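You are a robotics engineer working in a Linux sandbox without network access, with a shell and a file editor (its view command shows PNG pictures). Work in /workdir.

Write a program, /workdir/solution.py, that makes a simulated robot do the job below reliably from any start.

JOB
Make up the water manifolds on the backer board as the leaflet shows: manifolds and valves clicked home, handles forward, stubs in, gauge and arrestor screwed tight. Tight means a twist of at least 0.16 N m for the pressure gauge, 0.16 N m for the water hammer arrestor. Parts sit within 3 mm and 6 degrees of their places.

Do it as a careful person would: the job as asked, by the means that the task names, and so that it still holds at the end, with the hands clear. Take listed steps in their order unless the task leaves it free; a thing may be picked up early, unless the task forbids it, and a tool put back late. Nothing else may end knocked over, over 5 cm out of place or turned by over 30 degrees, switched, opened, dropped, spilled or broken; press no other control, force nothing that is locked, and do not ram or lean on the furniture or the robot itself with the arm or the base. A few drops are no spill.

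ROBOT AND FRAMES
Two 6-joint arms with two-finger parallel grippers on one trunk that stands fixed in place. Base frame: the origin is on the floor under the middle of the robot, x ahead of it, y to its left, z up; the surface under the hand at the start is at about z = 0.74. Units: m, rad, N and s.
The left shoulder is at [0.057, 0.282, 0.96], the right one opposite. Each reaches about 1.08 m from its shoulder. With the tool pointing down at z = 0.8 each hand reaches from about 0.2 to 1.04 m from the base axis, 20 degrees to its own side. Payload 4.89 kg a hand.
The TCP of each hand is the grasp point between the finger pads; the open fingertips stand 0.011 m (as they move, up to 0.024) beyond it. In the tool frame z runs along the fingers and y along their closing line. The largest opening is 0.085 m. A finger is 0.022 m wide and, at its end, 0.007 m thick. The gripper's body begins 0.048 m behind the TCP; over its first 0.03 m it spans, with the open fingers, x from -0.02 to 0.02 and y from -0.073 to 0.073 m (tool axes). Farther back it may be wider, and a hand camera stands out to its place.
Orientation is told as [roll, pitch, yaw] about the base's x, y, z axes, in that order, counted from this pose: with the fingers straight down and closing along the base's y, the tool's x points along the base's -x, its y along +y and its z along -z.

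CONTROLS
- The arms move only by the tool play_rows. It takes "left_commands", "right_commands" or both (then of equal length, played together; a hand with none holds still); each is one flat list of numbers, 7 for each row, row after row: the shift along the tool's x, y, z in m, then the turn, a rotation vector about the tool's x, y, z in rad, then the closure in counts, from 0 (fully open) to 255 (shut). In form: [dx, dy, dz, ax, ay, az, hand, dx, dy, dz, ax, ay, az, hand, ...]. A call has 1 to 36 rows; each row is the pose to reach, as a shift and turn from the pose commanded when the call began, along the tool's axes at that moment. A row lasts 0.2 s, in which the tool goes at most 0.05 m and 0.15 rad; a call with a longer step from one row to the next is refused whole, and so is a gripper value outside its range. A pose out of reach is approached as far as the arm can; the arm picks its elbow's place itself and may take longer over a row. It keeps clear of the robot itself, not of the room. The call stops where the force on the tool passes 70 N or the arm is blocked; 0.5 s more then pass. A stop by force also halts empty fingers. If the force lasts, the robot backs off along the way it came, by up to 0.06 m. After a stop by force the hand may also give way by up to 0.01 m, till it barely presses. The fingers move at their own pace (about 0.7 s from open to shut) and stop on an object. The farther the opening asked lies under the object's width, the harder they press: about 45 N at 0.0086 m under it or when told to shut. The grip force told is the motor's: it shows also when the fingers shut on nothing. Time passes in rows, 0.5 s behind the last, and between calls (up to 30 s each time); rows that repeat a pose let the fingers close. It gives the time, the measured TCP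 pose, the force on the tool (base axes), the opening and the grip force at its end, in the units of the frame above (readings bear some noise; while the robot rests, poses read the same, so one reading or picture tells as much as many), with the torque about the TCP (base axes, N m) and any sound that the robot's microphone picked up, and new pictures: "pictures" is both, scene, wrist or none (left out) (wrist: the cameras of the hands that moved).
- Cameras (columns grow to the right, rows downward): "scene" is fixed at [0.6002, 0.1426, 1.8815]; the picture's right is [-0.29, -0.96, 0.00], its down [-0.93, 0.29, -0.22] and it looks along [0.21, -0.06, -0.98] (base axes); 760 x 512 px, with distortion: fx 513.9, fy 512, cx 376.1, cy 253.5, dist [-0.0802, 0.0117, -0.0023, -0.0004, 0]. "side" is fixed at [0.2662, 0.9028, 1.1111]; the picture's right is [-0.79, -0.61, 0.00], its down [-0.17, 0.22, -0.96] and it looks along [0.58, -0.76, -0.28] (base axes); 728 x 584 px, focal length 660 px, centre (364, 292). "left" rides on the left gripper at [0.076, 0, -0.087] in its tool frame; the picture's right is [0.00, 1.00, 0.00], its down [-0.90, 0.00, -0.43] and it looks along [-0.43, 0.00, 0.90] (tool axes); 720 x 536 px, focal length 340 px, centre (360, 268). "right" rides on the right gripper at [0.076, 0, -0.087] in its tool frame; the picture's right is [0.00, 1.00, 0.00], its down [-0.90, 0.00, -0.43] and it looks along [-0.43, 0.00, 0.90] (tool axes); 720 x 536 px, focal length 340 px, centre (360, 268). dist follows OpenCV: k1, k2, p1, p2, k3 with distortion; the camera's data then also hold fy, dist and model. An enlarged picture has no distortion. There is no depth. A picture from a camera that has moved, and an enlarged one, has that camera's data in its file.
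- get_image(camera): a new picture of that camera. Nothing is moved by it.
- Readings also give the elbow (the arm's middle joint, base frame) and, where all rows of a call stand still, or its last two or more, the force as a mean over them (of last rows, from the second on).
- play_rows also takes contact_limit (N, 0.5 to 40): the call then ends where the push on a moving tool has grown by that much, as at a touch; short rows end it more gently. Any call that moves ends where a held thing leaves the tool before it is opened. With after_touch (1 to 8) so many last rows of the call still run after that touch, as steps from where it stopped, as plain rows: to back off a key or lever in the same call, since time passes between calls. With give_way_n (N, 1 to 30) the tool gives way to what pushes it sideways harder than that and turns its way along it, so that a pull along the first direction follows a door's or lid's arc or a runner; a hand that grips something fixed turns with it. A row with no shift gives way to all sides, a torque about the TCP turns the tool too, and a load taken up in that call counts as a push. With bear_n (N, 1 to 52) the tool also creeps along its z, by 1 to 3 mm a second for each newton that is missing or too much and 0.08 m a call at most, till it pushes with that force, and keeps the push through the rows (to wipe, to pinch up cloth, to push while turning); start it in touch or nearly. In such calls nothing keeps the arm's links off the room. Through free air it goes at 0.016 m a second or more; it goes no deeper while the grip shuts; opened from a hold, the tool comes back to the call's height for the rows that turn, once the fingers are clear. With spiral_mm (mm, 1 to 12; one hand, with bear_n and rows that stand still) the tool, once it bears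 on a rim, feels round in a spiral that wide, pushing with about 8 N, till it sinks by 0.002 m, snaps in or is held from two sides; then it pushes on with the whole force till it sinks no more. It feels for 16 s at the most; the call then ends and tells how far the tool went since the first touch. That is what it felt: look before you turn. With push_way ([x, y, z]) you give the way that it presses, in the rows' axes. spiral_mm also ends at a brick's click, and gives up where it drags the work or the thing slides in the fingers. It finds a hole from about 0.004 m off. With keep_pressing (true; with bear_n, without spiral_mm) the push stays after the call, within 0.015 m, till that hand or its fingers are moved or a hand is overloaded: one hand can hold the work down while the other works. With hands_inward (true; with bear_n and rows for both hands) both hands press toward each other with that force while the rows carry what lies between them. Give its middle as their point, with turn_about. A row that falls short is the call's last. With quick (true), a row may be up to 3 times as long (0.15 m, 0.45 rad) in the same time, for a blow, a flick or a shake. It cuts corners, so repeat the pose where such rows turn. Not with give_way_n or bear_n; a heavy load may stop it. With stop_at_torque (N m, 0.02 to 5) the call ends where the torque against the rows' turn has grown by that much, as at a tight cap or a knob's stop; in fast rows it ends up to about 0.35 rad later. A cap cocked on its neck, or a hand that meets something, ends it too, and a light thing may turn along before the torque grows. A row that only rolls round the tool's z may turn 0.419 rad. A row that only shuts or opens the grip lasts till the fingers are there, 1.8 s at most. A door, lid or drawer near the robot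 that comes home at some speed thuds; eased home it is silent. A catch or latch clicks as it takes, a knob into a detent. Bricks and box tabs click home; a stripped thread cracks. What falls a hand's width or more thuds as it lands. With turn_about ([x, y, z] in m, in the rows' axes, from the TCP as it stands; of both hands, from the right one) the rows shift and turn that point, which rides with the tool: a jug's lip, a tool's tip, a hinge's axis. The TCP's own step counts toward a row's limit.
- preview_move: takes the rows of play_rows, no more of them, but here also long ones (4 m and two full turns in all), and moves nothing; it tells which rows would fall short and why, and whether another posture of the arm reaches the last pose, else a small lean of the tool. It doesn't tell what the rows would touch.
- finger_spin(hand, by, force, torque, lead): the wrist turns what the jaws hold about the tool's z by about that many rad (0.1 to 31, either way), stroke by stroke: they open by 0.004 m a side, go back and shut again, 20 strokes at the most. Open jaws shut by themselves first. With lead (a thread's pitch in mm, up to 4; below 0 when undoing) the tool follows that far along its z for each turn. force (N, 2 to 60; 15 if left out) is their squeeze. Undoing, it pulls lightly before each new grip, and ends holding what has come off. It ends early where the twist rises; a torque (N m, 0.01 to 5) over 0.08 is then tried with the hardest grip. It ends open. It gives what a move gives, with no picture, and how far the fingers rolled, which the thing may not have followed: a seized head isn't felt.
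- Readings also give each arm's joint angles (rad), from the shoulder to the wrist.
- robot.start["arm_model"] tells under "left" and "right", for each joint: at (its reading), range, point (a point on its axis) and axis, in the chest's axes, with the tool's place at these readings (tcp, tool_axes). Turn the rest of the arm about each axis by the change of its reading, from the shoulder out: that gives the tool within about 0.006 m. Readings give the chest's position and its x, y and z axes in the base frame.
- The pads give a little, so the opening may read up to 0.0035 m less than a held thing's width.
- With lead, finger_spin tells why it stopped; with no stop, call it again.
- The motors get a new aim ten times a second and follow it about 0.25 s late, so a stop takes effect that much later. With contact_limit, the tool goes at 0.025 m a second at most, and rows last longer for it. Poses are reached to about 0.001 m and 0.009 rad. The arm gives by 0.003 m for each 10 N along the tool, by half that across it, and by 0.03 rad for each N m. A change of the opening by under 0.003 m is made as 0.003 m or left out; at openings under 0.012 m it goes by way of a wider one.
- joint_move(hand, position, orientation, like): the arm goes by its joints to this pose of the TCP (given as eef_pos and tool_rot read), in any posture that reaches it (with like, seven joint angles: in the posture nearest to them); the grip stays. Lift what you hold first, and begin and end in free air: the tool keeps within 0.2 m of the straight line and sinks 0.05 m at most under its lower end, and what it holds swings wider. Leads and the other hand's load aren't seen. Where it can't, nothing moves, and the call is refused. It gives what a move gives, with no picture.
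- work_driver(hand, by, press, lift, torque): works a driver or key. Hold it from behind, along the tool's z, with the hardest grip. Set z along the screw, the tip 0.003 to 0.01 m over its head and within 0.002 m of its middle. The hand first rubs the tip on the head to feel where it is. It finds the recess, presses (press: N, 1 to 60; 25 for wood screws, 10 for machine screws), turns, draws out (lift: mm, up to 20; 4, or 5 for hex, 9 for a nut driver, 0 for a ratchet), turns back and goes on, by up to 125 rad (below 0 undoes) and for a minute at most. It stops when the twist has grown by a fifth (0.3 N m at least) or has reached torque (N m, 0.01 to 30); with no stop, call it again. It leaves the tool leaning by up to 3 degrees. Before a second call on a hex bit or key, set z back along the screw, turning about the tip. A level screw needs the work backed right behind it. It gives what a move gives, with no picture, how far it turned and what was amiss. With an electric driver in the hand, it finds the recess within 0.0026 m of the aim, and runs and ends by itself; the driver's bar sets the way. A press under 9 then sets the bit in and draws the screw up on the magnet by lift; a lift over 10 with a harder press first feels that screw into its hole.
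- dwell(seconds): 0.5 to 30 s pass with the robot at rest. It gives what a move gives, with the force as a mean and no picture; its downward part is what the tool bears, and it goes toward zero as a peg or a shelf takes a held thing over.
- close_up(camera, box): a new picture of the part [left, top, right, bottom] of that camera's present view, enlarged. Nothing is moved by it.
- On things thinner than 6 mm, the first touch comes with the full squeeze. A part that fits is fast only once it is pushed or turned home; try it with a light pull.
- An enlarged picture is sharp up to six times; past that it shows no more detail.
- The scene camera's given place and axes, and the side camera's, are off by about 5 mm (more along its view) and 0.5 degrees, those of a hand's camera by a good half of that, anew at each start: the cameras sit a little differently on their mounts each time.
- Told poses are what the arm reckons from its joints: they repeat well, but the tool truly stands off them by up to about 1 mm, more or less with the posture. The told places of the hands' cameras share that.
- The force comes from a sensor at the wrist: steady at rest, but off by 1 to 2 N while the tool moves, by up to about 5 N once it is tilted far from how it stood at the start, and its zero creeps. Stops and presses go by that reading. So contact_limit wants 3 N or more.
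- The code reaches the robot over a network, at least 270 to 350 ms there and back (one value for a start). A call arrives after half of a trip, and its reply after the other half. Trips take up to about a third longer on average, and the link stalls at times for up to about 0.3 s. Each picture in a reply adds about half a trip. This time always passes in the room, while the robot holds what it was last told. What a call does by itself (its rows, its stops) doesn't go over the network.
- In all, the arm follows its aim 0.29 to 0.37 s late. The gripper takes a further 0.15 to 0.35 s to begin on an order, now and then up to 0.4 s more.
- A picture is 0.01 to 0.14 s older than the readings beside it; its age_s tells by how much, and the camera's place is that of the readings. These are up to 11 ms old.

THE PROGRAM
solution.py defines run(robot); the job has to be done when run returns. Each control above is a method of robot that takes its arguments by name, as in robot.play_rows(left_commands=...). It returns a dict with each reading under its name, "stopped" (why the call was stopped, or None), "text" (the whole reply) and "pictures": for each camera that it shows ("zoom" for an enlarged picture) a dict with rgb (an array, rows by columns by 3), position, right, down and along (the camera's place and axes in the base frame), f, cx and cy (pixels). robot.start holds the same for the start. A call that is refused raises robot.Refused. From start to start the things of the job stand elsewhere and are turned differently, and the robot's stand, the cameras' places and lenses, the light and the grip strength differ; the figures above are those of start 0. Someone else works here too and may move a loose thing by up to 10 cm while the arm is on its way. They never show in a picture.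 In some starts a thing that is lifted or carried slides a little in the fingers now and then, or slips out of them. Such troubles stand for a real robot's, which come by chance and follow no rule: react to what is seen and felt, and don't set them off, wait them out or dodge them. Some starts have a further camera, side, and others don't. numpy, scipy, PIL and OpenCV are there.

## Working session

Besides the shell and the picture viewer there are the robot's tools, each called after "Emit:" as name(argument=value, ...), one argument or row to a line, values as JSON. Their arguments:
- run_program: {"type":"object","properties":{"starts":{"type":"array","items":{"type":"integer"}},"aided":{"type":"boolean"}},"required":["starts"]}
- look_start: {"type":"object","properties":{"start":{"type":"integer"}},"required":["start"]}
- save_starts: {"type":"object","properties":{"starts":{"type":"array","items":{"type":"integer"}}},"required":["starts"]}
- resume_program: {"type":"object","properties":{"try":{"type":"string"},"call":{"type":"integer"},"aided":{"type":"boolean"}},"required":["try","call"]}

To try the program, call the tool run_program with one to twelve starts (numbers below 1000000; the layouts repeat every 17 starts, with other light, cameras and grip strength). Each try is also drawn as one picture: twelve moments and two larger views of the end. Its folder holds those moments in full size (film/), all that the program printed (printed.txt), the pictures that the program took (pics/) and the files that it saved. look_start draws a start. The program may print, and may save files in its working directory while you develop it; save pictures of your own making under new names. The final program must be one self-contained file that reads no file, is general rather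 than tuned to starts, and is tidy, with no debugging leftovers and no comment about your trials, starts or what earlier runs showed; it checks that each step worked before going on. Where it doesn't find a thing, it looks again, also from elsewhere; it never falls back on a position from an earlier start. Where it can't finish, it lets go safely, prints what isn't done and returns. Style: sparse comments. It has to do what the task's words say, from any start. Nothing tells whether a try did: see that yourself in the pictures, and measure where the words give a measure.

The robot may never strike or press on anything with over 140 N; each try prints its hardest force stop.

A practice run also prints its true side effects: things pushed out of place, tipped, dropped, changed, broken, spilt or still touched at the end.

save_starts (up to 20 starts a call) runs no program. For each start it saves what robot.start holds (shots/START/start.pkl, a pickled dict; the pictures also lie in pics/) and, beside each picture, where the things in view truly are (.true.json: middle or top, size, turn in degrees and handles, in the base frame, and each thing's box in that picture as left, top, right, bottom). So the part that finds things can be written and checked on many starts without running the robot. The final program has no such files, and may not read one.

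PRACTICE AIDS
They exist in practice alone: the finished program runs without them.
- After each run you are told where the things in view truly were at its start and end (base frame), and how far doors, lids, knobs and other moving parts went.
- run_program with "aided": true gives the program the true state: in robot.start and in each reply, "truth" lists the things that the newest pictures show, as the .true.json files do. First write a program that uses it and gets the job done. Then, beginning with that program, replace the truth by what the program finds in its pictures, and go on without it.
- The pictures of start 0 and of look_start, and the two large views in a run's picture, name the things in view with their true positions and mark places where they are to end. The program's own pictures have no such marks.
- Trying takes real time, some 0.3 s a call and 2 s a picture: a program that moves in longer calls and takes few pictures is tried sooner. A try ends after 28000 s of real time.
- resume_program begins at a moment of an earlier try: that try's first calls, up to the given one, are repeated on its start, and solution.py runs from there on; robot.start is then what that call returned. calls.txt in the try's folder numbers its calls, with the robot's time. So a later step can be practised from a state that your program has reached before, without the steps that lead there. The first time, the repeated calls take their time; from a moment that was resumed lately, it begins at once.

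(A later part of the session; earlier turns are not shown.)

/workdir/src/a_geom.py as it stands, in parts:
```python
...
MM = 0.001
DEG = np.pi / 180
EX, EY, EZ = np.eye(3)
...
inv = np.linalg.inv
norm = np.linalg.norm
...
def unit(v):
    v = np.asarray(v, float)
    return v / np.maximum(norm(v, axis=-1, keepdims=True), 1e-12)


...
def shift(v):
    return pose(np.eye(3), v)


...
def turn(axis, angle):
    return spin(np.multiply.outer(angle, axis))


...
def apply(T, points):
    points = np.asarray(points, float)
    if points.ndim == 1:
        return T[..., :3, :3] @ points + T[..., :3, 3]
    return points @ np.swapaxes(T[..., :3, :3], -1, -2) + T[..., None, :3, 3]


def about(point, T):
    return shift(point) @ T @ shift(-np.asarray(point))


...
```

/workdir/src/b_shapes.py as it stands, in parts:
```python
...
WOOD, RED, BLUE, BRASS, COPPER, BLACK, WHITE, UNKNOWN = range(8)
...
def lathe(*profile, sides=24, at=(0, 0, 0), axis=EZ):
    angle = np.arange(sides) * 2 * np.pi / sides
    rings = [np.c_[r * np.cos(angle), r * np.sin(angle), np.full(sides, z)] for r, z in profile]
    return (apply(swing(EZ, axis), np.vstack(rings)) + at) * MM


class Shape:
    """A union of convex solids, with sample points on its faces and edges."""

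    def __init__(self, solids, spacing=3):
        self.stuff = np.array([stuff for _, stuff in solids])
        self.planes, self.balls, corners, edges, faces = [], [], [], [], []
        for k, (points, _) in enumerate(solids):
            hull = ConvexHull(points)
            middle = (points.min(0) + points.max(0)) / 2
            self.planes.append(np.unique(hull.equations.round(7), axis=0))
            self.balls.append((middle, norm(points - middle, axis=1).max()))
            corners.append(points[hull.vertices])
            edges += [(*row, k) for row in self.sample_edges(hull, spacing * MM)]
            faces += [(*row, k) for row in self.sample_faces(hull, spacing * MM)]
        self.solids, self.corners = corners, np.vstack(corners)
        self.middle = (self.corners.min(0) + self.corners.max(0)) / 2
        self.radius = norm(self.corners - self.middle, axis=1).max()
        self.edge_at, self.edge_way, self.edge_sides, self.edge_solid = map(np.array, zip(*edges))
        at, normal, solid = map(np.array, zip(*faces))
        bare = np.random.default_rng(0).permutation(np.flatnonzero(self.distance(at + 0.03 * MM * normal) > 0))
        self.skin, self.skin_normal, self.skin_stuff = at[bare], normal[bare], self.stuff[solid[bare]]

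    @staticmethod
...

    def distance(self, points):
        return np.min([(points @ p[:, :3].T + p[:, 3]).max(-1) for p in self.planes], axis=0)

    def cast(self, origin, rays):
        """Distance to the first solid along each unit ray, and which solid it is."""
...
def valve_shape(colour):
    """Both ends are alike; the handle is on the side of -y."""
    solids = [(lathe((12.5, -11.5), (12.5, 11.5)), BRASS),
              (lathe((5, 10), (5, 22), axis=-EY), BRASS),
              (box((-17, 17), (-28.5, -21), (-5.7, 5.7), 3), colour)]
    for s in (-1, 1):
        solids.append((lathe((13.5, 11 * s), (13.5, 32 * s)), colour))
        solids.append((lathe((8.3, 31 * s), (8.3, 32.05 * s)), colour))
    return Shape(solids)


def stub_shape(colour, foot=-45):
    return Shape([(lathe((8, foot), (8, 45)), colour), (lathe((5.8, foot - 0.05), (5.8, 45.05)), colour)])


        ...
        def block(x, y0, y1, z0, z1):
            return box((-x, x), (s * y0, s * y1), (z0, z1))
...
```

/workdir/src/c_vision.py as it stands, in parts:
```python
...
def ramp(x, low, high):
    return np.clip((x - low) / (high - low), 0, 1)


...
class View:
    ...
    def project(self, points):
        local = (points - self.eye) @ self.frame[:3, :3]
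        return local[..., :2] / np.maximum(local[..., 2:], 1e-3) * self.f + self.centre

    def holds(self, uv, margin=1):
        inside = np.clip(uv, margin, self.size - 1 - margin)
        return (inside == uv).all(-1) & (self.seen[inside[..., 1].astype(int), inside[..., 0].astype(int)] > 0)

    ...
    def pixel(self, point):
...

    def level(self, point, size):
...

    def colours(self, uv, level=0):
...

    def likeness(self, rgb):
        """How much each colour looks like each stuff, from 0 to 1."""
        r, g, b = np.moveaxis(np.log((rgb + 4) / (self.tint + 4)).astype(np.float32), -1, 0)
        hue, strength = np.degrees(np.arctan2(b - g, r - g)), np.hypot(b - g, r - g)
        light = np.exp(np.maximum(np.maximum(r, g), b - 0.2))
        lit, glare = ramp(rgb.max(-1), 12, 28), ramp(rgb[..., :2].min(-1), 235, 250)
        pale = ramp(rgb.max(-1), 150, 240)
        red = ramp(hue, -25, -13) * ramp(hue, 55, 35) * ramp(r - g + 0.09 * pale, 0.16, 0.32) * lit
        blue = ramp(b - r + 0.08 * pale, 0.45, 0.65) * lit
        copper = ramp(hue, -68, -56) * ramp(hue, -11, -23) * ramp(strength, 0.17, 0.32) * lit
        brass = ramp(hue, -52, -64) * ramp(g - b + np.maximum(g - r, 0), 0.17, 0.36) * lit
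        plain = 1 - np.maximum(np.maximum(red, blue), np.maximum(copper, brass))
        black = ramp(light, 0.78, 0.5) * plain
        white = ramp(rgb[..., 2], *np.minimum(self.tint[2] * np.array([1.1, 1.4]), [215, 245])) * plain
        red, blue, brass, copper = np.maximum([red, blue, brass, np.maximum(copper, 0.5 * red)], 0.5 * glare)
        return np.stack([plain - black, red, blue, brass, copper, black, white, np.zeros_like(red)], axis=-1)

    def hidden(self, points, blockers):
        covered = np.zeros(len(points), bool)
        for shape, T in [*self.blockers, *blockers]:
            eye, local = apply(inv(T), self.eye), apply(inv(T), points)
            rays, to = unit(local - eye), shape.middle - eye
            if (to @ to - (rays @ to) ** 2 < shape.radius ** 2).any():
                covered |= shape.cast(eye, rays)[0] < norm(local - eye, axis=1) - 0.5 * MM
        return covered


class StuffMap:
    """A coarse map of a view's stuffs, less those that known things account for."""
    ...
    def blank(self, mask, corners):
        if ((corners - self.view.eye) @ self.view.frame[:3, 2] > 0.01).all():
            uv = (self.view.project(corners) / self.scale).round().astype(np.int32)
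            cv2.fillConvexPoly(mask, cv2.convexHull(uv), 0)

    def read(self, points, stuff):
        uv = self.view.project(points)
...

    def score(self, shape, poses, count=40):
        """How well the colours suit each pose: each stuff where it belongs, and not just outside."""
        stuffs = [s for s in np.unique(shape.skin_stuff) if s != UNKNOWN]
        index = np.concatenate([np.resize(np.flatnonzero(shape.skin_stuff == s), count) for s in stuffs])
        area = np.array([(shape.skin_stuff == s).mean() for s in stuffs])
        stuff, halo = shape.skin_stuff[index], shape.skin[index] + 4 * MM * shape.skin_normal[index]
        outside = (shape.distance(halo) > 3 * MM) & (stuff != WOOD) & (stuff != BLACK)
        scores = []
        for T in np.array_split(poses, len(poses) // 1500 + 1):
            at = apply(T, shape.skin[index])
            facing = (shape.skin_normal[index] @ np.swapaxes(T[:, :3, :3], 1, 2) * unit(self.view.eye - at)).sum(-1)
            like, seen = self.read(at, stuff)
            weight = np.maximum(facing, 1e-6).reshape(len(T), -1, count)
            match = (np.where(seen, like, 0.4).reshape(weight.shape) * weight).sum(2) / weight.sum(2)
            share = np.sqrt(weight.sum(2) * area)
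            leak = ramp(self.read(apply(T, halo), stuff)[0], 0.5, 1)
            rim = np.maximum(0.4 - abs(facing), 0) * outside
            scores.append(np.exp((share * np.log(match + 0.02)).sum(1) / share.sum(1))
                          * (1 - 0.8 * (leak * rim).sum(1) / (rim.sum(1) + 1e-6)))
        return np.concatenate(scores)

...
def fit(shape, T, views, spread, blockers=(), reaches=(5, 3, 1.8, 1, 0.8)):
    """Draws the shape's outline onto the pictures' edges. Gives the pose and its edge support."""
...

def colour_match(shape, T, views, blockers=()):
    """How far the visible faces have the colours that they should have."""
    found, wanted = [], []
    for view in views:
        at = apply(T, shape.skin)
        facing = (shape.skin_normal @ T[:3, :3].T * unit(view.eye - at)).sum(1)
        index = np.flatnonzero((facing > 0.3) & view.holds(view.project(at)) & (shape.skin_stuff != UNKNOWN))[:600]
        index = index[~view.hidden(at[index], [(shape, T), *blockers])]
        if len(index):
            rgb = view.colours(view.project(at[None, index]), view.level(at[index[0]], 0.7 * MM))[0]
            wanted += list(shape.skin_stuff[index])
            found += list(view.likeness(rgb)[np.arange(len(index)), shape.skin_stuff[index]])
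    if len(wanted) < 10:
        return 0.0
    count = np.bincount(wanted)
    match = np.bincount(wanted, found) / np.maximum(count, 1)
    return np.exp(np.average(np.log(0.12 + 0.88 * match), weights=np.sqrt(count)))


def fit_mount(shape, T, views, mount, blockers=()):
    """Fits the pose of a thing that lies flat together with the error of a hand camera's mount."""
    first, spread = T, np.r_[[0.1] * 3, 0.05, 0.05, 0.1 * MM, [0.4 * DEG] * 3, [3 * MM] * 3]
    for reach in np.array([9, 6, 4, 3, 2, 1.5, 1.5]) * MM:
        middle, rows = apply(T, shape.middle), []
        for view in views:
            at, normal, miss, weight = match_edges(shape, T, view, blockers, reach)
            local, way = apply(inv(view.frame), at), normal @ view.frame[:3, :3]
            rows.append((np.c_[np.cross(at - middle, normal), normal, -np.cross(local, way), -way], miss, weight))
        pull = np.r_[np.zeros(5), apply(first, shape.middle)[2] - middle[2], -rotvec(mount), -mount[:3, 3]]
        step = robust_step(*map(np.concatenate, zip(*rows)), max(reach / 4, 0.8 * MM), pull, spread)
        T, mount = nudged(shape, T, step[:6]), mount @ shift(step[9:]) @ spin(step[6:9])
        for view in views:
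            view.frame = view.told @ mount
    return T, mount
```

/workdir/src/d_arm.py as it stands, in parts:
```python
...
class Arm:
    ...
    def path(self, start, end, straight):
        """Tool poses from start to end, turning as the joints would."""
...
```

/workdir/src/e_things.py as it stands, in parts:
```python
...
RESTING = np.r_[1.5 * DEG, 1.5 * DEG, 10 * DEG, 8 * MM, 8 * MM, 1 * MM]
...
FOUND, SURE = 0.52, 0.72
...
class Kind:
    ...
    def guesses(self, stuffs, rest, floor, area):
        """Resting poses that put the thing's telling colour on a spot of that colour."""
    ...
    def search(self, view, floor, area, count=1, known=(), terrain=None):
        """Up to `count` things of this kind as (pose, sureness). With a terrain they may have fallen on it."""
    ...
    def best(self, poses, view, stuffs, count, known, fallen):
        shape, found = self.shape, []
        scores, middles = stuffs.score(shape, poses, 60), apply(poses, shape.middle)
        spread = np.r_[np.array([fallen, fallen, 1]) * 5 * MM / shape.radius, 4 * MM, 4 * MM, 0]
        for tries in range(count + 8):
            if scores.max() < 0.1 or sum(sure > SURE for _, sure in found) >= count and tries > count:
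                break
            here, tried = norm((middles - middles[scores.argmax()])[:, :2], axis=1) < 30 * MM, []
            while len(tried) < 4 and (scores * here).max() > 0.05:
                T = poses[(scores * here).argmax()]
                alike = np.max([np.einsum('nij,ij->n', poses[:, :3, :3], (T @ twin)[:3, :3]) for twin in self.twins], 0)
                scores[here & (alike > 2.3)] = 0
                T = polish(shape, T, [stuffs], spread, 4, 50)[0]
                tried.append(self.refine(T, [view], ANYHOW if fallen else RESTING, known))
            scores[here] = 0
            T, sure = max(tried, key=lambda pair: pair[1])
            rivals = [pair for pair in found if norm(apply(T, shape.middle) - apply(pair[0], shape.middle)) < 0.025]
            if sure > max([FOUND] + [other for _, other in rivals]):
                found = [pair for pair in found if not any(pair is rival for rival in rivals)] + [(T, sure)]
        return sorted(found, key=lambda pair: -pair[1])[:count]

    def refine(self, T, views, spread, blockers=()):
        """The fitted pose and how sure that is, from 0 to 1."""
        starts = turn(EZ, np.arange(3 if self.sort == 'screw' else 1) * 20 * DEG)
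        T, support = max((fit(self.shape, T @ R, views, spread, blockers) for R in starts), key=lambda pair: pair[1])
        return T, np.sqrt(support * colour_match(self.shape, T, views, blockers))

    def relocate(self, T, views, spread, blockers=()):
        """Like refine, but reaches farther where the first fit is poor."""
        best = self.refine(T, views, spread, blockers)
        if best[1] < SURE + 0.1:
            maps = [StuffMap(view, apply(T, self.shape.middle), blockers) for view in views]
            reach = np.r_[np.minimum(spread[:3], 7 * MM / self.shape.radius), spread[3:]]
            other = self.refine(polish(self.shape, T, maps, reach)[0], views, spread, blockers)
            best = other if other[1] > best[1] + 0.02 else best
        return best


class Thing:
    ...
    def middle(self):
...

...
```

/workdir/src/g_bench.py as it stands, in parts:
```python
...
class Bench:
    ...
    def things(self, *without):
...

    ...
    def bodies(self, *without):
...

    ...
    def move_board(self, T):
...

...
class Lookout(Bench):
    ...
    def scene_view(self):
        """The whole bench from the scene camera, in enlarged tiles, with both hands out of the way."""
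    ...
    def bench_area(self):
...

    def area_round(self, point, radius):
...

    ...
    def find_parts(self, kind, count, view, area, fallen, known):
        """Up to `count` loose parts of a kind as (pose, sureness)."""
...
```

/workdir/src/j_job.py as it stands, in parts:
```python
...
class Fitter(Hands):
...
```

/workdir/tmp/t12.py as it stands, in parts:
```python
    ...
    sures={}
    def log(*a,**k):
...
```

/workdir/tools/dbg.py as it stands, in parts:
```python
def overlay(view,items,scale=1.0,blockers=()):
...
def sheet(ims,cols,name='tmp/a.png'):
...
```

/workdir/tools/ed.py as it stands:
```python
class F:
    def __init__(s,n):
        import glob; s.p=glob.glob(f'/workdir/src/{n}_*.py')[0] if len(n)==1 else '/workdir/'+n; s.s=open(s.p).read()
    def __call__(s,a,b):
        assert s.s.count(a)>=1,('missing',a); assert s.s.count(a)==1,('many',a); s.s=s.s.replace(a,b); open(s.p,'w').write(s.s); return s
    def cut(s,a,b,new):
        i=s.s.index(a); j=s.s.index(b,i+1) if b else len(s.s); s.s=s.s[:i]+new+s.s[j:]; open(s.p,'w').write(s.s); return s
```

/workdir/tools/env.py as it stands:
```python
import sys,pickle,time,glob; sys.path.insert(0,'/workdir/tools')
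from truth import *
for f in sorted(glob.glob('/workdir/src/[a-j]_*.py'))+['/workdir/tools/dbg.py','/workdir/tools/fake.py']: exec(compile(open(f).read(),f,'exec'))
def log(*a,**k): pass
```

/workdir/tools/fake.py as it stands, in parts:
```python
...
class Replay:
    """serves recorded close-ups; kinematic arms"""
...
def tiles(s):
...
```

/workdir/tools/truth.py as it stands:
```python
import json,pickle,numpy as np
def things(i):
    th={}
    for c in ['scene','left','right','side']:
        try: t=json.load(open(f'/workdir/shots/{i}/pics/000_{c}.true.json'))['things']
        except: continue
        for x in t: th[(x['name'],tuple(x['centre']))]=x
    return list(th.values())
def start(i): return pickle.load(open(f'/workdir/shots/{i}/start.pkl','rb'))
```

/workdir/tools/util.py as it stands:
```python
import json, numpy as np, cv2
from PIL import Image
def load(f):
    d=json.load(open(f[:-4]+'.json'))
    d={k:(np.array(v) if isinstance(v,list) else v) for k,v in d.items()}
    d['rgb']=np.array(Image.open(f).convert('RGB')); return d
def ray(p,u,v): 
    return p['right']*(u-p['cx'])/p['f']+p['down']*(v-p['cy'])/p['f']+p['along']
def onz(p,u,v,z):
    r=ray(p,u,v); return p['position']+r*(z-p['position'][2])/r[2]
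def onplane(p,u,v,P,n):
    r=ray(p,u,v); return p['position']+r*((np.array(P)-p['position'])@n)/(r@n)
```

```bash
cd /workdir
python - <<'EOF'
import sys; sys.path.insert(0,'tools')
from ed import F
b=F('b')
b("""        self.skin, self.skin_normal, self.skin_stuff = at[bare], normal[bare], self.stuff[solid[bare]]
""","""        self.skin, self.skin_normal, self.skin_solid = at[bare], normal[bare], solid[bare]
        self.skin_stuff = self.stuff[self.skin_solid]
""")
b('''    """Both ends are alike; the handle is on the side of -y."""''','''    """The handle is on the side of -y. Both ends look alike, but only the lower one clicks on."""''')
b("(lathe((8.3, 31 * s), (8.3, 32.05 * s)), colour)","(lathe((8.3, 31 * s), (8.3, 32.05 * s)), UNKNOWN)")
b("(lathe((5.8, foot - 0.05), (5.8, 45.05)), colour)","(lathe((5.8, foot - 0.05), (5.8, 45.05)), UNKNOWN)")
c=F('c')
c.cut("def colour_match(","def fit_mount(",'''def in_sight(shape, T, view, blockers):
    """The skin points that the view shows, and their share of those that face it."""
    at = apply(T, shape.skin)
    facing = np.flatnonzero((shape.skin_normal @ T[:3, :3].T * unit(view.eye - at)).sum(1) > 0.3)
    inside = facing[view.holds(view.project(at[facing]))]
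    index = inside[:600][~view.hidden(at[inside[:600]], [(shape, T), *blockers])]
    return index, len(index) / max(len(inside[:600]), 1) * len(inside) / max(len(facing), 1)


def colour_match(shape, T, views, blockers=()):
    """How far the visible solids have the colours that they should have."""
    found, solids = [], []
    for view in views:
        index = in_sight(shape, T, view, blockers)[0]
        index = index[shape.skin_stuff[index] != UNKNOWN]
        if len(index):
            at = apply(T, shape.skin[index])
            rgb = view.colours(view.project(at[None]), view.level(at[0], 0.7 * MM))[0]
            solids += list(shape.skin_solid[index])
            found += list(view.likeness(rgb)[np.arange(len(index)), shape.skin_stuff[index]])
    if len(solids) < 10:
        return 0.0
    count = np.bincount(solids)
    match = np.bincount(solids, found) / np.maximum(count, 1)
    return np.exp(np.average(np.log(0.12 + 0.88 * match), weights=np.sqrt(count)))


''')
c("""            cv2.fillConvexPoly(mask, cv2.convexHull(uv), 0)
""","""            cv2.fillConvexPoly(mask, cv2.convexHull(uv), 0)
            cv2.polylines(mask, [cv2.convexHull(uv)], True, 0, 3)
""")
e=F('e')
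e("""            T, sure = max(tried, key=lambda pair: pair[1])
""","""            T, sure = max(tried, key=lambda pair: pair[1])
            sure *= 0.6 + 0.4 * ramp(in_sight(shape, T, view, known)[1], 0.2, 0.6)
""")
e.cut("    def refine(self","    def relocate(",'''    def refine(self, T, views, spread, blockers=()):
        """The fitted pose and how sure that is, from 0 to 1."""
        def fitted(start):
            T, support = fit(self.shape, start, views, spread, blockers)
            return T, np.sqrt(support * colour_match(self.shape, T, views, blockers))

        tried = [fitted(T @ R) for R in turn(EZ, np.arange(3 if self.sort == 'screw' else 1) * 20 * DEG)]
        if self.sort == 'valve' and FOUND / 2 < tried[0][1] < SURE + 0.08:
            rolled = tried[0][0] @ turn(EZ, np.arange(1, 18) * 20 * DEG)
            tried.append(fitted(max(rolled, key=lambda T: colour_match(self.shape, T, views, blockers))))
        return max(tried, key=lambda pair: pair[1])

''')
EOF
export OMP_NUM_THREADS=1 OPENBLAS_NUM_THREADS=1; (python tmp/t12.py 0 1 2 3 4 5 6 7 8 > tmp/o1 2>&1 &  python tmp/t12.py 9 10 11 12 13 14 15 16 > tmp/o2 2>&1; wait); cat tmp/o1 tmp/o2; grep -n close_up runs/015_start3/calls.txt | awk '$2>595 && $2<700' | tr '\n' ';'
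```

```text
0 11s  [5 -179 0.92] [6 180 0.88] [4 -179 0.86] [5 -180 0.85] [14 174 0.87] [6 -180 0.86]
1 19s  [6 -179 0.88] [5 180 0.85] [3 -179 0.83] [5 -179 0.80] [4 -180 0.85] [6 -180 0.80]
2 17s  [17 179 0.86] [17 -180 0.82] [18 -180 0.80] [19 180 0.77] [21 -180 0.86] [20 179 0.85]
3 13s  [4 180 0.87] [4 180 0.85] [3 180 0.82] [3 180 0.77] [4 179 0.84] [2 180 0.81]
4 27s  MISSING pressure gauge; [6 -180 0.88] [5 -180 0.86] [5 179 0.79] [5 -180 0.78] [5 -180 0.89] [5 -180 0.82]
5 14s  [17 -178 0.92] [8 -179 0.90] [7 180 0.84] [8 -180 0.81] [6 180 0.93] [6 179 0.87]
6 12s  [11 -180 0.92] [11 -180 0.90] [11 -180 0.85] [13 180 0.83] [12 -179 0.85] [12 179 0.83]
7 14s  [13 179 0.91] [10 180 0.89] [12 178 0.85] [11 180 0.84] [12 179 0.90] [9 180 0.86]
8 13s  [4 180 0.84] [4 -179 0.83] [5 -180 0.82] [4 -179 0.79] [5 180 0.84] [5 180 0.83]
9 13s  [4 180 0.86] [6 -180 0.85] [7 -180 0.84] [4 -179 0.79] [5 -180 0.87] [5 -180 0.86]
10 14s  [13 180 0.93] [6 179 0.87] [6 180 0.86] [6 180 0.84] [11 179 0.92] [9 -180 0.85]
11 14s  [5 180 0.89] [3 -180 0.88] [4 -180 0.88] [4 -180 0.87] [5 -179 0.90] [3 -179 0.86]
12 26s  MISSING backer board; MISSING cold manifold; [12 180 0.85] [13 -179 0.84] [14 180 0.78] [16 -180 0.76] [14 180 0.82] [13 180 0.82]
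13 18s  [12 180 0.88] [13 180 0.84] [11 179 0.82] [12 179 0.78] [12 180 0.86] [13 179 0.84]
14 12s  [13 -179 0.87] [13 180 0.85] [13 -180 0.84] [12 -180 0.83] [13 180 0.87] [12 -179 0.85]
15 13s  [7 -180 0.89] [7 -180 0.89] [7 180 0.88] [7 -180 0.81] [7 180 0.87] [13 165 0.86]
16 12s  [6 -180 0.84] [5 180 0.84] [6 -180 0.83] [6 -180 0.83] [6 -180 0.87] [6 -180 0.85]
340:340 601.0 s close_up;341:341 601.4 s close_up;342:342 601.8 s close_up;343:343 602.3 s close_up;344:344 602.7 s close_up;345:345 603.1 s close_up;346:346 603.6 s close_up;347:347 604.0 s close_up;348:348 604.5 s close_up;350:350 613.3 s close_up;357:357 629.0 s close_up;363:363 640.5 s close_up;365:365 644.6 s close_up;366:366 645.1 s close_up;371:371 656.8 s close_up;372:372 657.2 s close_up;373:373 657.7 s close_up;374:374 658.1 s close_up;375:375 658.6 s close_up;376:376 659.0 s close_up;377:377 659.4 s close_up;378:378 659.9 s close_up;379:379 660.3 s close_up;381:381 669.4 s close_up;383:383 676.5 s close_up;384:384 677.1 s close_up;386:386 685.9 s close_up;388:388 689.2 s close_up;
```

```bash
cd /workdir; cat > tmp/t13.py <<'EOF'
exec(open('tools/env.py').read())
def lay(s):
    b=Fitter(Replay(start(s),tiles(s))); L=pickle.load(open(f'tmp/lay{s}.pkl','rb'))
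    for t,T in zip((b.board,b.leaflet,b.block,*b.parts),L): t.T=T
    b.front,b.right,b.left=L[-1]; return b
ims=[]
for s,p,r in ((4,(.712,.186,.76),.06),(0,None,0),(5,None,0),(15,None,0),(12,(.72,0,.76),.25),(2,(.768,.292,.76),.06)):
    b=lay(s); v=b.scene_view()
    if p is None: p=b.parts[{0:8,5:4,15:9}[s]].middle; r=.06
    u=v.project(np.array(p)).astype(int); h=int(r/v.pixel(np.array(p)))
    im=overlay(v,b.bodies(b.leaflet),1)[u[1]-h:u[1]+h,u[0]-h:u[0]+h]
    ims.append(cv2.resize(im,(450,450),interpolation=cv2.INTER_CUBIC)); print(s,v.tint)
sheet(ims,3)
EOF
python tmp/t13.py
```

```text
4 [142.98 115.61  86.8 ]
0 [165.79 138.64 106.55]
5 [186.52 158.48 127.31]
15 [152.5  135.75 108.38]
12 [254.2  233.45 180.42]
2 [177.42 154.39 123.83]
```

View /workdir/tmp/a.png

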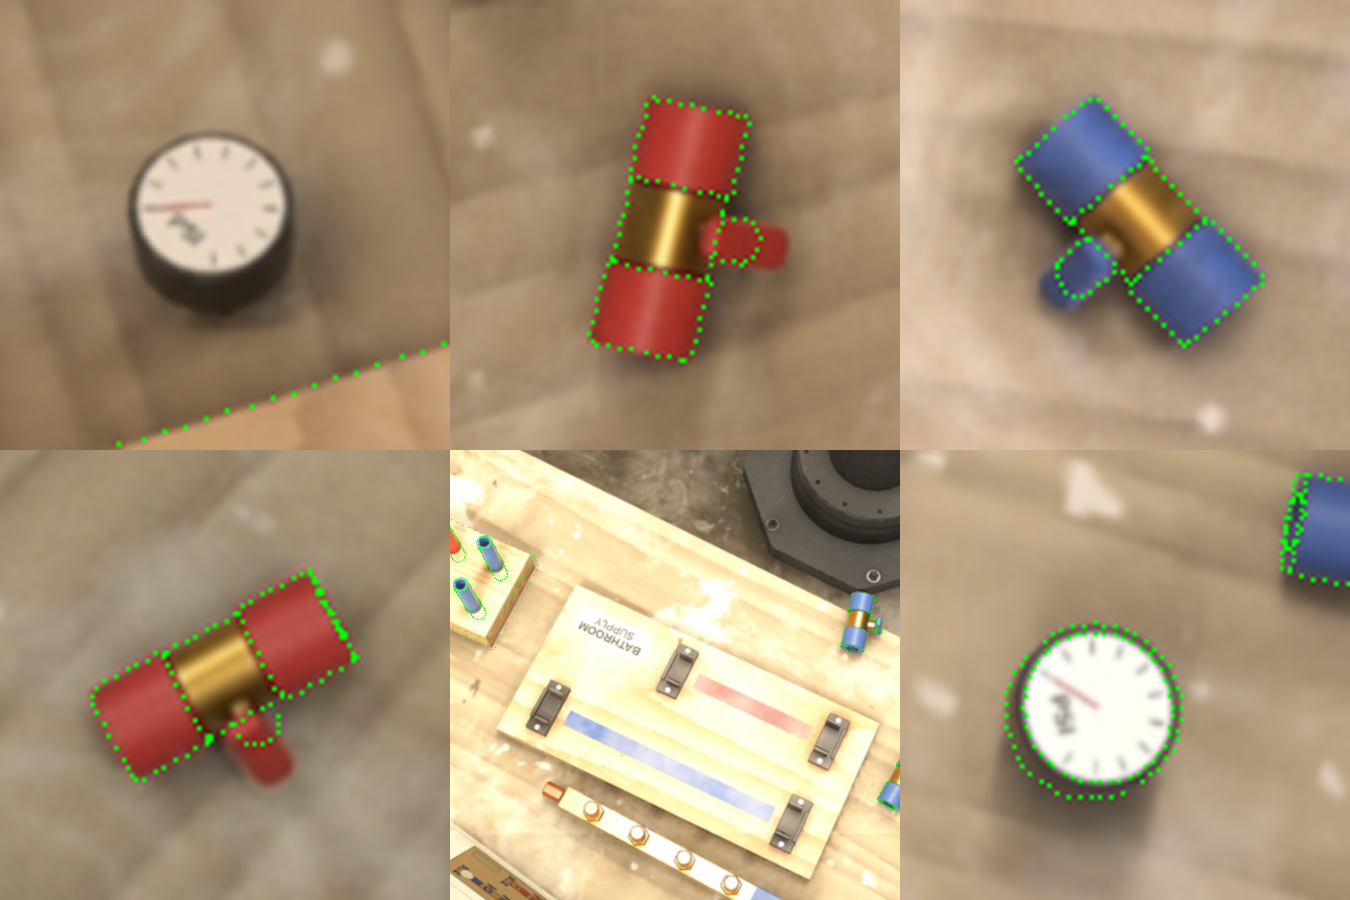

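```bash
cd /workdir; python - <<'EOF'
import sys; sys.path.insert(0,'tools')
from ed import F
c=F('c')
c.cut("def in_sight(","def colour_match(",'''def in_sight(shape, T, view, blockers):
    """Skin points that the view shows, and their share of those that it would show with nothing in the way."""
    at = apply(T, shape.skin)
    index = np.flatnonzero((shape.skin_normal @ T[:3, :3].T * unit(view.eye - at)).sum(1) > 0.3)[:900]
    eye = apply(inv(T), view.eye)
    rays = shape.skin[index] - eye
    index = index[shape.cast(eye, unit(rays))[0] > norm(rays, axis=1) - 0.5 * MM]
    shown = view.holds(view.project(at[index])) & ~view.hidden(at[index], blockers)
    return index[shown], shown.sum() / max(len(shown), 1)


''')
e=F('e')
e("""            rolled = tried[0][0] @ turn(EZ, np.arange(1, 18) * 20 * DEG)
            tried.append(fitted(max(rolled, key""","""            turned = about(tried[0][0][:3, 3], turn(EZ, np.arange(1, 18) * 20 * DEG)) @ tried[0][0]
            tried.append(fitted(max(turned, key""")
EOF
cat >> tools/fake.py <<'EOF'
def lay(s,cls=None,pics=True):
    b=(cls or Fitter)(Replay(start(s),tiles(s) if pics else ())); L=pickle.load(open(f'/workdir/tmp/lay{s}.pkl','rb'))
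    for t,T in zip((b.board,b.leaflet,b.block,*b.parts),L): t.T=T
    b.front,b.right,b.left=L[-1]; return b
EOF
cat > tmp/t13.py <<'EOF'
exec(open('tools/env.py').read())
b=lay(4); v=b.scene_view(); k=b.kinds['gauge']; p=np.array([.712,.186,.74])
print([(T[:3,3],s) for T,s in k.search(v,.74,b.area_round(p,.06),1,b.bodies())])
st=StuffMap(v,p,b.bodies(),1*MM); G=k.guesses(st,k.rests[0],.74,b.bench_area()); sc=st.score(k.shape,G,12); d=norm(G[:,:3,3]-p,axis=1)
print(len(G),(sc>sc[d<.01].max()).sum(),sc[d<.01].max()); sc=st.score(k.shape,G,60); print((sc>sc[d<.01].max()).sum(),sc[d<.01].max())
print([(T[:3,3],s) for T,s in k.search(v,.74,b.bench_area(),1,b.bodies())])
b=lay(12); v=b.scene_view()
for name,p in (('blue',(.70,0,.758)),):
    pass
tr=[t for t in things(12) if 'board' in t['name'] or 'manifold' in t['name']]; print(tr)
T=shift([*tr[0]['centre'][:2],.74])@turn(EZ,tr[0]['yaw']*DEG)
k=b.board.kind; T,s=k.relocate(T,[v],RESTING); print(s,fit(k.shape,T,[v],RESTING)[1],colour_match(k.shape,T,[v]))
idx=in_sight(k.shape,T,v,())[0]; rgb=v.colours(v.project(apply(T,k.shape.skin[None,idx])))[0]
for st in np.unique(k.shape.skin_stuff[idx]): m=k.shape.skin_stuff[idx]==st; print(st,np.median(rgb[m],0),v.likeness(rgb[m]).mean(0))
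EOF
python tmp/t13.py
```

```text
[(array([0.71, 0.18, 0.74]), np.float64(0.8215038781383012))]
38968 404 0.2738128745749584
342 0.3401589341680262
[]
[{'name': 'backer board', 'centre': [0.752, 0.031, 0.76], 'size': [0.38, 0.19, 0.04], 'yaw': -88.0, 'tilt': 0, 'foot_top_z': [0.74, 0.78], 'box': [298, 297, 451, 359]}, {'name': 'cold manifold', 'centre': [0.884, 0.093, 0.768], 'size': [0.332, 0.026, 0.056], 'yaw': 90.0, 'tilt': 0, 'foot_top_z': [0.74, 0.796], 'box': [267, 295, 356, 347]}, {'name': 'hot manifold', 'centre': [0.996, -0.261, 0.753], 'size': [0.222, 0.026, 0.056], 'yaw': -26.0, 'tilt': 90, 'foot_top_z': [0.74, 0.766], 'box': [333, 277, 377, 301]}]
0.6643291663528583 0.6733333333333333 0.657615756854926
0 [254.58 254.29 209.38] [1.   0.4  0.4  0.4  0.4  0.   0.31 0.  ]
1 [254.05 206.96 180.79] [0.68 0.38 0.05 0.05 0.22 0.   0.07 0.  ]
2 [216.78 220.7  241.06] [0.59 0.   0.41 0.   0.   0.   0.53 0.  ]
5 [158.42 143.23 120.94] [0.49 0.01 0.01 0.01 0.01 0.51 0.01 0.  ]
```

```bash
cd /workdir; python - <<'EOF'
import sys; sys.path.insert(0,'tools')
from ed import F
b=F('b')
b('''class Shape:
    """A union''','''BEARINGS = unit(np.array([way for way in itertools.product(range(-2, 3), repeat=3) if 2 in np.abs(way)]))


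class Shape:
    """A union''')
b('''    def distance(self, points):''','''    @functools.cached_property
    def probes(self):
        """Skin points, 100 for each stuff, and whether the shape leaves them bare towards each bearing."""
        stuffs = [stuff for stuff in np.unique(self.skin_stuff) if stuff != UNKNOWN]
        index = np.array([np.resize(np.flatnonzero(self.skin_stuff == stuff), 100) for stuff in stuffs])
        bare = [self.shows(self.middle + way, self.skin[index.ravel()]) for way in BEARINGS]
        return index, np.reshape(bare, (-1, *index.shape))

    def shows(self, eye, points):
        """Whether the way from the eye to each point is free of this shape."""
        return self.cast(eye, unit(points - eye))[0] > norm(points - eye, axis=1) - 0.5 * MM

    def distance(self, points):''')
c=F('c')
c("""        pale = ramp(rgb.max(-1), 150, 240)
""","""        pale = ramp(rgb.max(-1), 150, 240) * (1 + 1.5 * ramp(self.tint[0], 225, 250) * (1 - glare))
""")
c.cut("            eye, local = apply(inv(T), self.eye)","        return covered","""            eye, local = apply(inv(T), self.eye), apply(inv(T), points)
            to = shape.middle - eye
            if (to @ to - (unit(local - eye) @ to) ** 2 < shape.radius ** 2).any():
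                covered |= ~shape.shows(eye, local)
""")
c("""        stuffs = [s for s in np.unique(shape.skin_stuff) if s != UNKNOWN]
        index = np.concatenate([np.resize(np.flatnonzero(shape.skin_stuff == s), count) for s in stuffs])
        area = np.array([(shape.skin_stuff == s).mean() for s in stuffs])
""","""        index, bare = (probes[..., :count] for probes in shape.probes)
        area = np.bincount(shape.skin_stuff)[shape.skin_stuff[index[:, 0]]]
        index = index.ravel()
""")
c("""            weight = np.maximum(facing, 1e-6).reshape(len(T), -1, count)
""","""            shown = bare[((apply(inv(T), self.view.eye) - shape.middle) @ BEARINGS.T).argmax(1)]
            weight = np.maximum(facing.reshape(shown.shape) * shown, 1e-6)
""")
c("""            rim = np.maximum(0.4 - abs(facing), 0) * outside
""","""            rim = np.maximum(0.4 - abs(facing), 0) * outside
""")
c("""    eye = apply(inv(T), view.eye)
    rays = shape.skin[index] - eye
    index = index[shape.cast(eye, unit(rays))[0] > norm(rays, axis=1) - 0.5 * MM]
""","""    index = index[shape.shows(apply(inv(T), view.eye), shape.skin[index])]
""")
EOF
python tmp/t13.py | head -4
cat > tmp/t14.py <<'EOF'
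exec(open('tools/env.py').read())
from util import load
# lost-part searches on recorded surveys
def pics(run,n0): return [load(f'keep/{run}/{n:03d}_zoom.png') for n in range(n0,n0+9)]
def show(b,v,key,p):
    k=b.kinds[key]; t=time.time()
    known=[x for x in b.things() if x.kind is not k or norm(x.middle-p)>.05]
    for fallen in (False,True):
        print(key,fallen,[(apply(T,k.shape.middle)*1e3,T[2,2].round(2),s.round(2)) for T,s in b.find_parts(k,3,v,b.bench_area(),fallen,known)],round(time.time()-t))
b=lay(3); b.robot.pics=pics('015_3',340); v=b.scene_view(); v.blockers+=[b.leaflet.body]
for seat,part in ((b.seats[0],b.parts[0]),(b.seats[1],b.parts[1]),(b.seats[3],b.parts[3]),(b.seats[4],b.parts[4])): part.place=seat.place
b.move_board(b.board.T)
for x in b.parts[4:8]:
    if x.place is None and x.middle[1]<.32: x.T=None
show(b,v,('valve',BLUE),np.array([.76,.28,.77]))
b=lay(5); b.robot.pics=pics('015_5',190); v=b.scene_view(); v.blockers+=[b.leaflet.body]
for seat,part in zip(b.seats[:3],b.parts): part.place=seat.place
b.move_board(b.board.T); b.parts[3].T=None
show(b,v,'gauge',np.array([.685,-.215,.76]))
EOF
ls keep/015_3 | sed -n 200,206p; python tmp/t14.py
```

```text
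[(array([0.71, 0.18, 0.74]), np.float64(0.8215038781383012))]
38968 0 0.7778409033388777
0 0.814705973787715
[(array([0.71, 0.18, 0.74]), np.float64(0.8215038781383012))]
199_zoom.png
200_zoom.json
200_zoom.png
201_zoom.json
201_zoom.png
202_zoom.json
202_zoom.pngTraceback (most recent call last):
  File "/workdir/tmp/t14.py", line 10, in <module>
    b=lay(3); b.robot.pics=pics('015_3',340); v=b.scene_view(); v.blockers+=[b.leaflet.body]
                           ~~~~^^^^^^^^^^^^^
  File "/workdir/tmp/t14.py", line 4, in pics
    def pics(run,n0): return [load(f'keep/{run}/{n:03d}_zoom.png') for n in range(n0,n0+9)]
                              ~~~~^^^^^^^^^^^^^^^^^^^^^^^^^^^^^^^^
  File "/workdir/tools/util.py", line 4, in load
    d=json.load(open(f[:-4]+'.json'))
                ~~~~^^^^^^^^^^^^^^^^
FileNotFoundError: [Errno 2] No such file or directory: 'keep/015_3/340_zoom.json'
```

```bash
cd /workdir; for r in 3 5; do ls keep/015_$r | grep png | sed 's/_.*//' | tr '\n' ' ' | cut -c1-1400; echo; grep -c close_up runs/015_start$r/calls.txt; done; cat keep/015_3/200_zoom.json; sed -n 330,342p runs/015_start3/calls.txt
```

```text
000 000 000 000 004 005 006 007 008 009 010 011 012 015 017 020 022 025 029 032 034 037 039 042 051 053 067 070 080 087 090 098 105 108 116 118 132 134 135 136 137 139 140 141 142 143 144 145 146 147 148 149 150 151 152 153 154 155 156 157 158 159 160 161 162 164 165 166 167 168 169 170 171 172 173 174 175 176 177 178 179 180 181 182 183 184 185 186 187 188 189 191 192 193 194 195 196 197 198 199 200 201 202 203 204 205 206 207 208 209 210 211 212 213 214 215 216 217 219 220 221 222 223 224 225 226 227 228 229 230 231 232 233 234 235 236 237 238 239 240 241 242 243 244 245 246 248 249 250 251 252 253 254 255 256 257 258 259 260 261 262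 263 264 266 275 281 285 292 294 308 311 319 325 327 335 337 341 343 345 354 356 363 370 372 379 380 381 382 383 384 385 386 387 390 397 403 405 406 412 413 414 415 416 417 418 419 420 422 424 425 428 430 437 439 443 445 453 455 462 472 474 475 476 477 478 479 480 481 482 484 492 494 498 500 507 509 510 511 512 513 514 515 516 517 518 519 520 521 522 523 524 525 526 527 529 530 531 532 533 534 535 536 537 538 539 540 541 542 543 544 545 546 547 548 549 550 551 552 553 554 555 556 557 558 559 560 561 562 563 564 565 566 567 568 569 570 571 572 573 574 575 576 577 578 579 580 581 582 584 585 586 587 588 589 590 591 592 593 594 595 596 597 598 599 600 601 602 603 604 605 606 607 608 609 610 611 612 613 614 615 616 617 618 619 620 621 622 623 624 625 

391
000 000 000 000 004 005 006 007 008 009 010 011 012 015 017 020 022 025 029 032 034 037 039 043 054 056 069 073 082 089 092 100 107 110 118 120 133 136 149 151 152 153 154 155 156 157 158 160 162 170 172 185 188 196 202 205 206 207 208 209 210 211 212 213 215 225 226 227 228 229 230 231 232 233 234 235 236 237 238 239 240 241 242 243 244 245 246 247 248 249 251 252 253 254 255 256 257 258 259 260 261 262 263 264 265 266 267 268 269 270 271 272 273 274 275 276 277 278 279 280 281 282 283 284 285 286 287 288 289 290 291 293 294 295 296 297 298 299 300 301 302 303 304 305 306 307 308 309 310 311 312 313 314 315 316 317 318 319 320 321 322 323 324 325 326 327 328 329 330 331 332 333 334 335 336 337 339 340 341 342 343 344 346 353 360 362 369 371 376 378 380 388 390 398 404 406 414 416 420 422 424 433 435 442 448 450 458 460 464 466 468 477 480 488 495 498 505 507 511 513 520 522 529 530 531 532 533 534 535 536 537 539 547 553 555 562 564 568 571 573 579 581 589 590 591 592 593 594 595 596 597 599 607 613 615 622 624 628 631 633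 640 643 650 652 661 665 672 674 682 685 693 695 704 

269
{"position": [0.5226, 0.2593, 1.8714], "right": [-0.7365, -0.6764, 0.0], "down": [-0.6369, 0.6936, -0.3366], "along": [0.2277, -0.2479, -0.9417], "f": 452.4, "cx": 375.1, "cy": 250.7, "age_s": 0.069}330 583.0 s play_rows
331 583.2 s close_up
332 587.0 s play_rows
333 587.3 s close_up
334 589.1 s play_rows
335 592.1 s play_rows
336 593.9 s play_rows
337 595.1 s play_rows
338 596.6 s play_rows
339 600.7 s play_rows
340 601.0 s close_up
341 601.4 s close_up
342 601.8 s close_up
```

```bash
cd /workdir; sed -i "s/'015_3',340/'015_3',379/; s/'015_5',190/'015_5',205/" tmp/t14.py; python tmp/t14.py;  export OMP_NUM_THREADS=1 OPENBLAS_NUM_THREADS=1; (python tmp/t12.py 0 1 2 3 4 5 6 7 8 > tmp/o1 2>&1 &  python tmp/t12.py 9 10 11 12 13 14 15 16 > tmp/o2 2>&1; wait); cat tmp/o1 tmp/o2
```

```text
('valve', 2) False [(array([650.22, 416.83, 754.44]), np.float64(0.0), np.float64(0.88)), (array([770.55, 273.96, 772.02]), np.float64(1.0), np.float64(0.67))] 3
('valve', 2) True [(array([650.22, 416.83, 754.44]), np.float64(0.0), np.float64(0.88)), (array([770.55, 273.96, 772.02]), np.float64(1.0), np.float64(0.67))] 10
gauge False [(array([ 788.94, -259.44,  761.04]), np.float64(1.0), np.float64(0.79))] 2
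gauge True [(array([ 788.94, -259.44,  761.04]), np.float64(1.0), np.float64(0.79))] 8
0 13s  [5 -179 0.90] [6 180 0.86] [4 -179 0.86] [5 -180 0.82] [6 -180 0.86] [3 180 0.82]
1 24s  [6 -179 0.85] [5 -180 0.84] [4 -179 0.78] [3 -179 0.78] [4 -180 0.83] [6 -179 0.80] MISSING hot stub;
2 18s  [17 179 0.86] [17 -180 0.82] [18 -180 0.80] [19 180 0.77] [21 -180 0.87] [20 179 0.73]
3 17s  [4 180 0.88] [4 180 0.85] [3 180 0.83] [3 180 0.77] [5 180 0.84] [1 180 0.75]
4 25s  [5 -180 0.87] [5 -180 0.85] [5 179 0.78] [5 -180 0.76] [5 -180 0.86] [5 -180 0.81]
5 17s  [8 -179 0.90] [7 -179 0.89] [7 180 0.84] [8 -180 0.78] [7 180 0.92] [5 179 0.81]
6 19s  [11 -180 0.92] [11 -180 0.90] [11 -180 0.85] [13 180 0.83] [12 179 0.83] [12 -180 0.76]
7 20s  [13 179 0.91] [11 180 0.86] [11 180 0.85] [12 179 0.85] [12 179 0.88] [10 179 0.78]
8 19s  [4 -180 0.85] [4 -179 0.82] [4 -179 0.79] [6 -180 0.75] [5 180 0.84] [5 180 0.76]
9 15s  [4 -180 0.86] [6 -180 0.85] [7 -180 0.84] [4 -179 0.79] [5 -180 0.87] [5 -180 0.80]
10 18s  [13 180 0.93] [6 179 0.87] [6 180 0.85] [6 180 0.83] [11 179 0.92] [8 180 0.80] MISSING cold stub;
11 14s  [5 180 0.89] [4 -180 0.88] [3 -180 0.87] [4 -180 0.86] [3 -179 0.86] [5 -179 0.84]
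12 33s  MISSING cold manifold; [12 180 0.85] [13 -179 0.82] [14 180 0.78] [16 180 0.77] [14 180 0.84] [13 -180 0.77]
13 24s  [12 180 0.85] [13 180 0.84] [11 179 0.83] [12 180 0.78] [13 179 0.83] [13 180 0.77]
14 14s  [13 -179 0.87] [13 -180 0.84] [13 -180 0.84] [12 -180 0.84] [13 180 0.87] [12 -180 0.77]
15 18s  [7 -180 0.89] [7 -180 0.89] [7 180 0.88] [7 -180 0.81] [7 -180 0.86] [7 -180 0.81]
16 16s  [6 -180 0.84] [6 -180 0.84] [6 -180 0.83] [5 180 0.83] [6 -179 0.86] [7 -180 0.84]
```

```bash
cd /workdir; sed -i "s/'015_5',205/'015_5',225/" tmp/t14.py; python tmp/t14.py | tail -2; cat > tmp/t13.py <<'EOF'
exec(open('tools/env.py').read())
ims=[]
for s,c in ((1,RED),(10,BLUE),(12,BLUE)):
    b=lay(s); v=b.scene_view(); p=b.block.middle; r=.1
    if s==12: p=np.array([.884,.093,.76]); r=.2
    u=v.project(p).astype(int); h=int(r/v.pixel(p))
    im=overlay(v,b.bodies(b.leaflet),1)[u[1]-h:u[1]+h,u[0]-h:u[0]+h]
    ims.append(cv2.resize(im,(500,500),interpolation=cv2.INTER_CUBIC))
    if s==12:
        k=b.kinds['manifold',BLUE]; T=shift([.884,.093,.74])@turn(EZ,90*DEG)@k.rests[0]; T,su=k.relocate(T,[v],RESTING); print(su,colour_match(k.shape,T,[v]),StuffMap(v,p,size=3*MM).score(k.shape,T[None],60))
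        idx=in_sight(k.shape,T,v,())[0]; rgb=v.colours(v.project(apply(T,k.shape.skin[None,idx])))[0]
        for st in np.unique(k.shape.skin_stuff[idx]): m=k.shape.skin_stuff[idx]==st; print(st,np.median(rgb[m],0),v.likeness(rgb[m]).mean(0))
        continue
    k=b.kinds['stub top',c]; FOUND=.2
    print([(T[:3,3]*1e3,round(su,2)) for T,su in k.search(v,.776,b.area_round(p,.1),4,[])])
    print([np.array(t['centre'])*1e3 for t in things(s) if 'stub' in t['name']])
sheet(ims,3)
EOF
python tmp/t13.py
```

```text
gauge False [] 3
gauge True [(array([ 678.68, -210.86,  760.01]), np.float64(-1.0), np.float64(0.88)), (array([1227.67,  -13.45,  761.34]), np.float64(-0.98), np.float64(0.55))] 12Traceback (most recent call last):
  File "/workdir/tmp/t13.py", line 4, in <module>
    b=lay(s); v=b.scene_view(); p=b.block.middle; r=.1
                                  ^^^^^^^^^^^^^^
  File "/workdir/src/e_things.py", line 114, in middle
    return apply(self.T, self.shape.middle)
  File "/workdir/src/a_geom.py", line 67, in apply
    return T[..., :3, :3] @ points + T[..., :3, 3]
           ~^^^^^^^^^^^^^
TypeError: 'NoneType' object is not subscriptable
```

View /workdir/tmp/a.png

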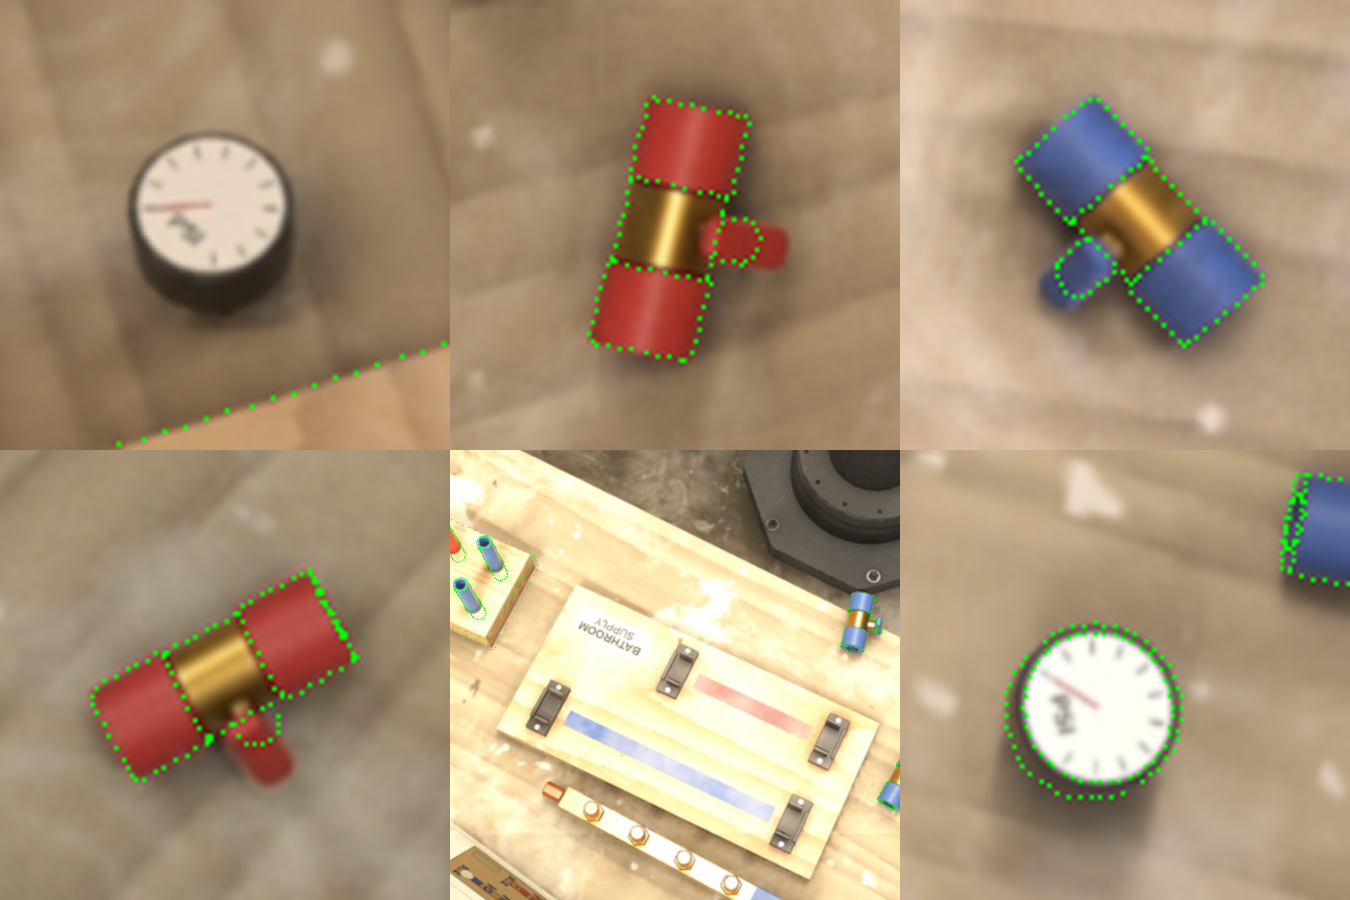

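```bash
cd /workdir; sed -i "s/p=b.block.middle; r=.1/p=np.mean([t['centre'] for t in things(s) if 'stub' in t['name']],0); r=.1; print([None if t.T is None else (t.middle*1e3,t.T[2,2].round(2)) for t in b.parts[10:]])/" tmp/t13.py; python tmp/t13.py
```

```text
[(array([ 666.88, -296.89,  785.47]), np.float64(0.98)), (array([ 600.01, -339.37,  785.05]), np.float64(1.0)), (array([ 615.85, -228.13,  785.05]), np.float64(1.0)), (array([ 674.48, -239.33,  785.13]), np.float64(0.99)), (array([ 607.84, -284.05,  785.05]), np.float64(1.0)), None]
[]
[array([ 615., -225.,  797.]), array([ 661., -287.,  797.]), array([ 599., -334.,  797.]), array([ 669., -233.,  797.]), array([ 607., -279.,  797.]), array([ 652., -342.,  797.])]
[(array([ 527.61, -388.99,  797.02]), np.float64(1.0)), (array([ 593.18, -352.23,  797.06]), np.float64(1.0)), (array([ 596.2 , -287.43,  785.04]), np.float64(1.0)), None, (array([ 581.95, -395.22,  797.04]), np.float64(1.0)), (array([ 535.37, -337.85,  785.03]), np.float64(1.0))]
[(array([ 527.62, -388.99,  797.02]), np.float64(0.85)), (array([ 593.04, -351.85,  797.06]), np.float64(0.62))]
[array([ 550., -269.,  797.]), array([ 598., -330.,  797.]), array([ 539., -379.,  797.]), array([ 604., -275.,  797.]), array([ 545., -324.,  797.]), array([ 593., -384.,  797.])]
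[(array([ 706.48, -238.8 ,  796.98]), np.float64(1.0)), (array([ 763.48, -289.31,  796.98]), np.float64(1.0)), (array([ 708.74, -357.65,  797.06]), np.float64(1.0)), (array([ 754.18, -245.66,  797.06]), np.float64(1.0)), (array([ 710.42, -292.71,  796.96]), np.float64(1.0)), (array([ 767.38, -343.62,  796.97]), np.float64(1.0))]
0.39190870030517294 0.4176636237387356 [0.41]
2 [194.04 198.49 227.96] [0.53 0.18 0.62 0.18 0.18 0.04 0.37 0.  ]
3 [245.62 235.32 203.21] [0.84 0.25 0.27 0.27 0.29 0.02 0.37 0.  ]
4 [254.52 254.36 220.55] [0.84 0.47 0.31 0.31 0.4  0.   0.55 0.  ]
```

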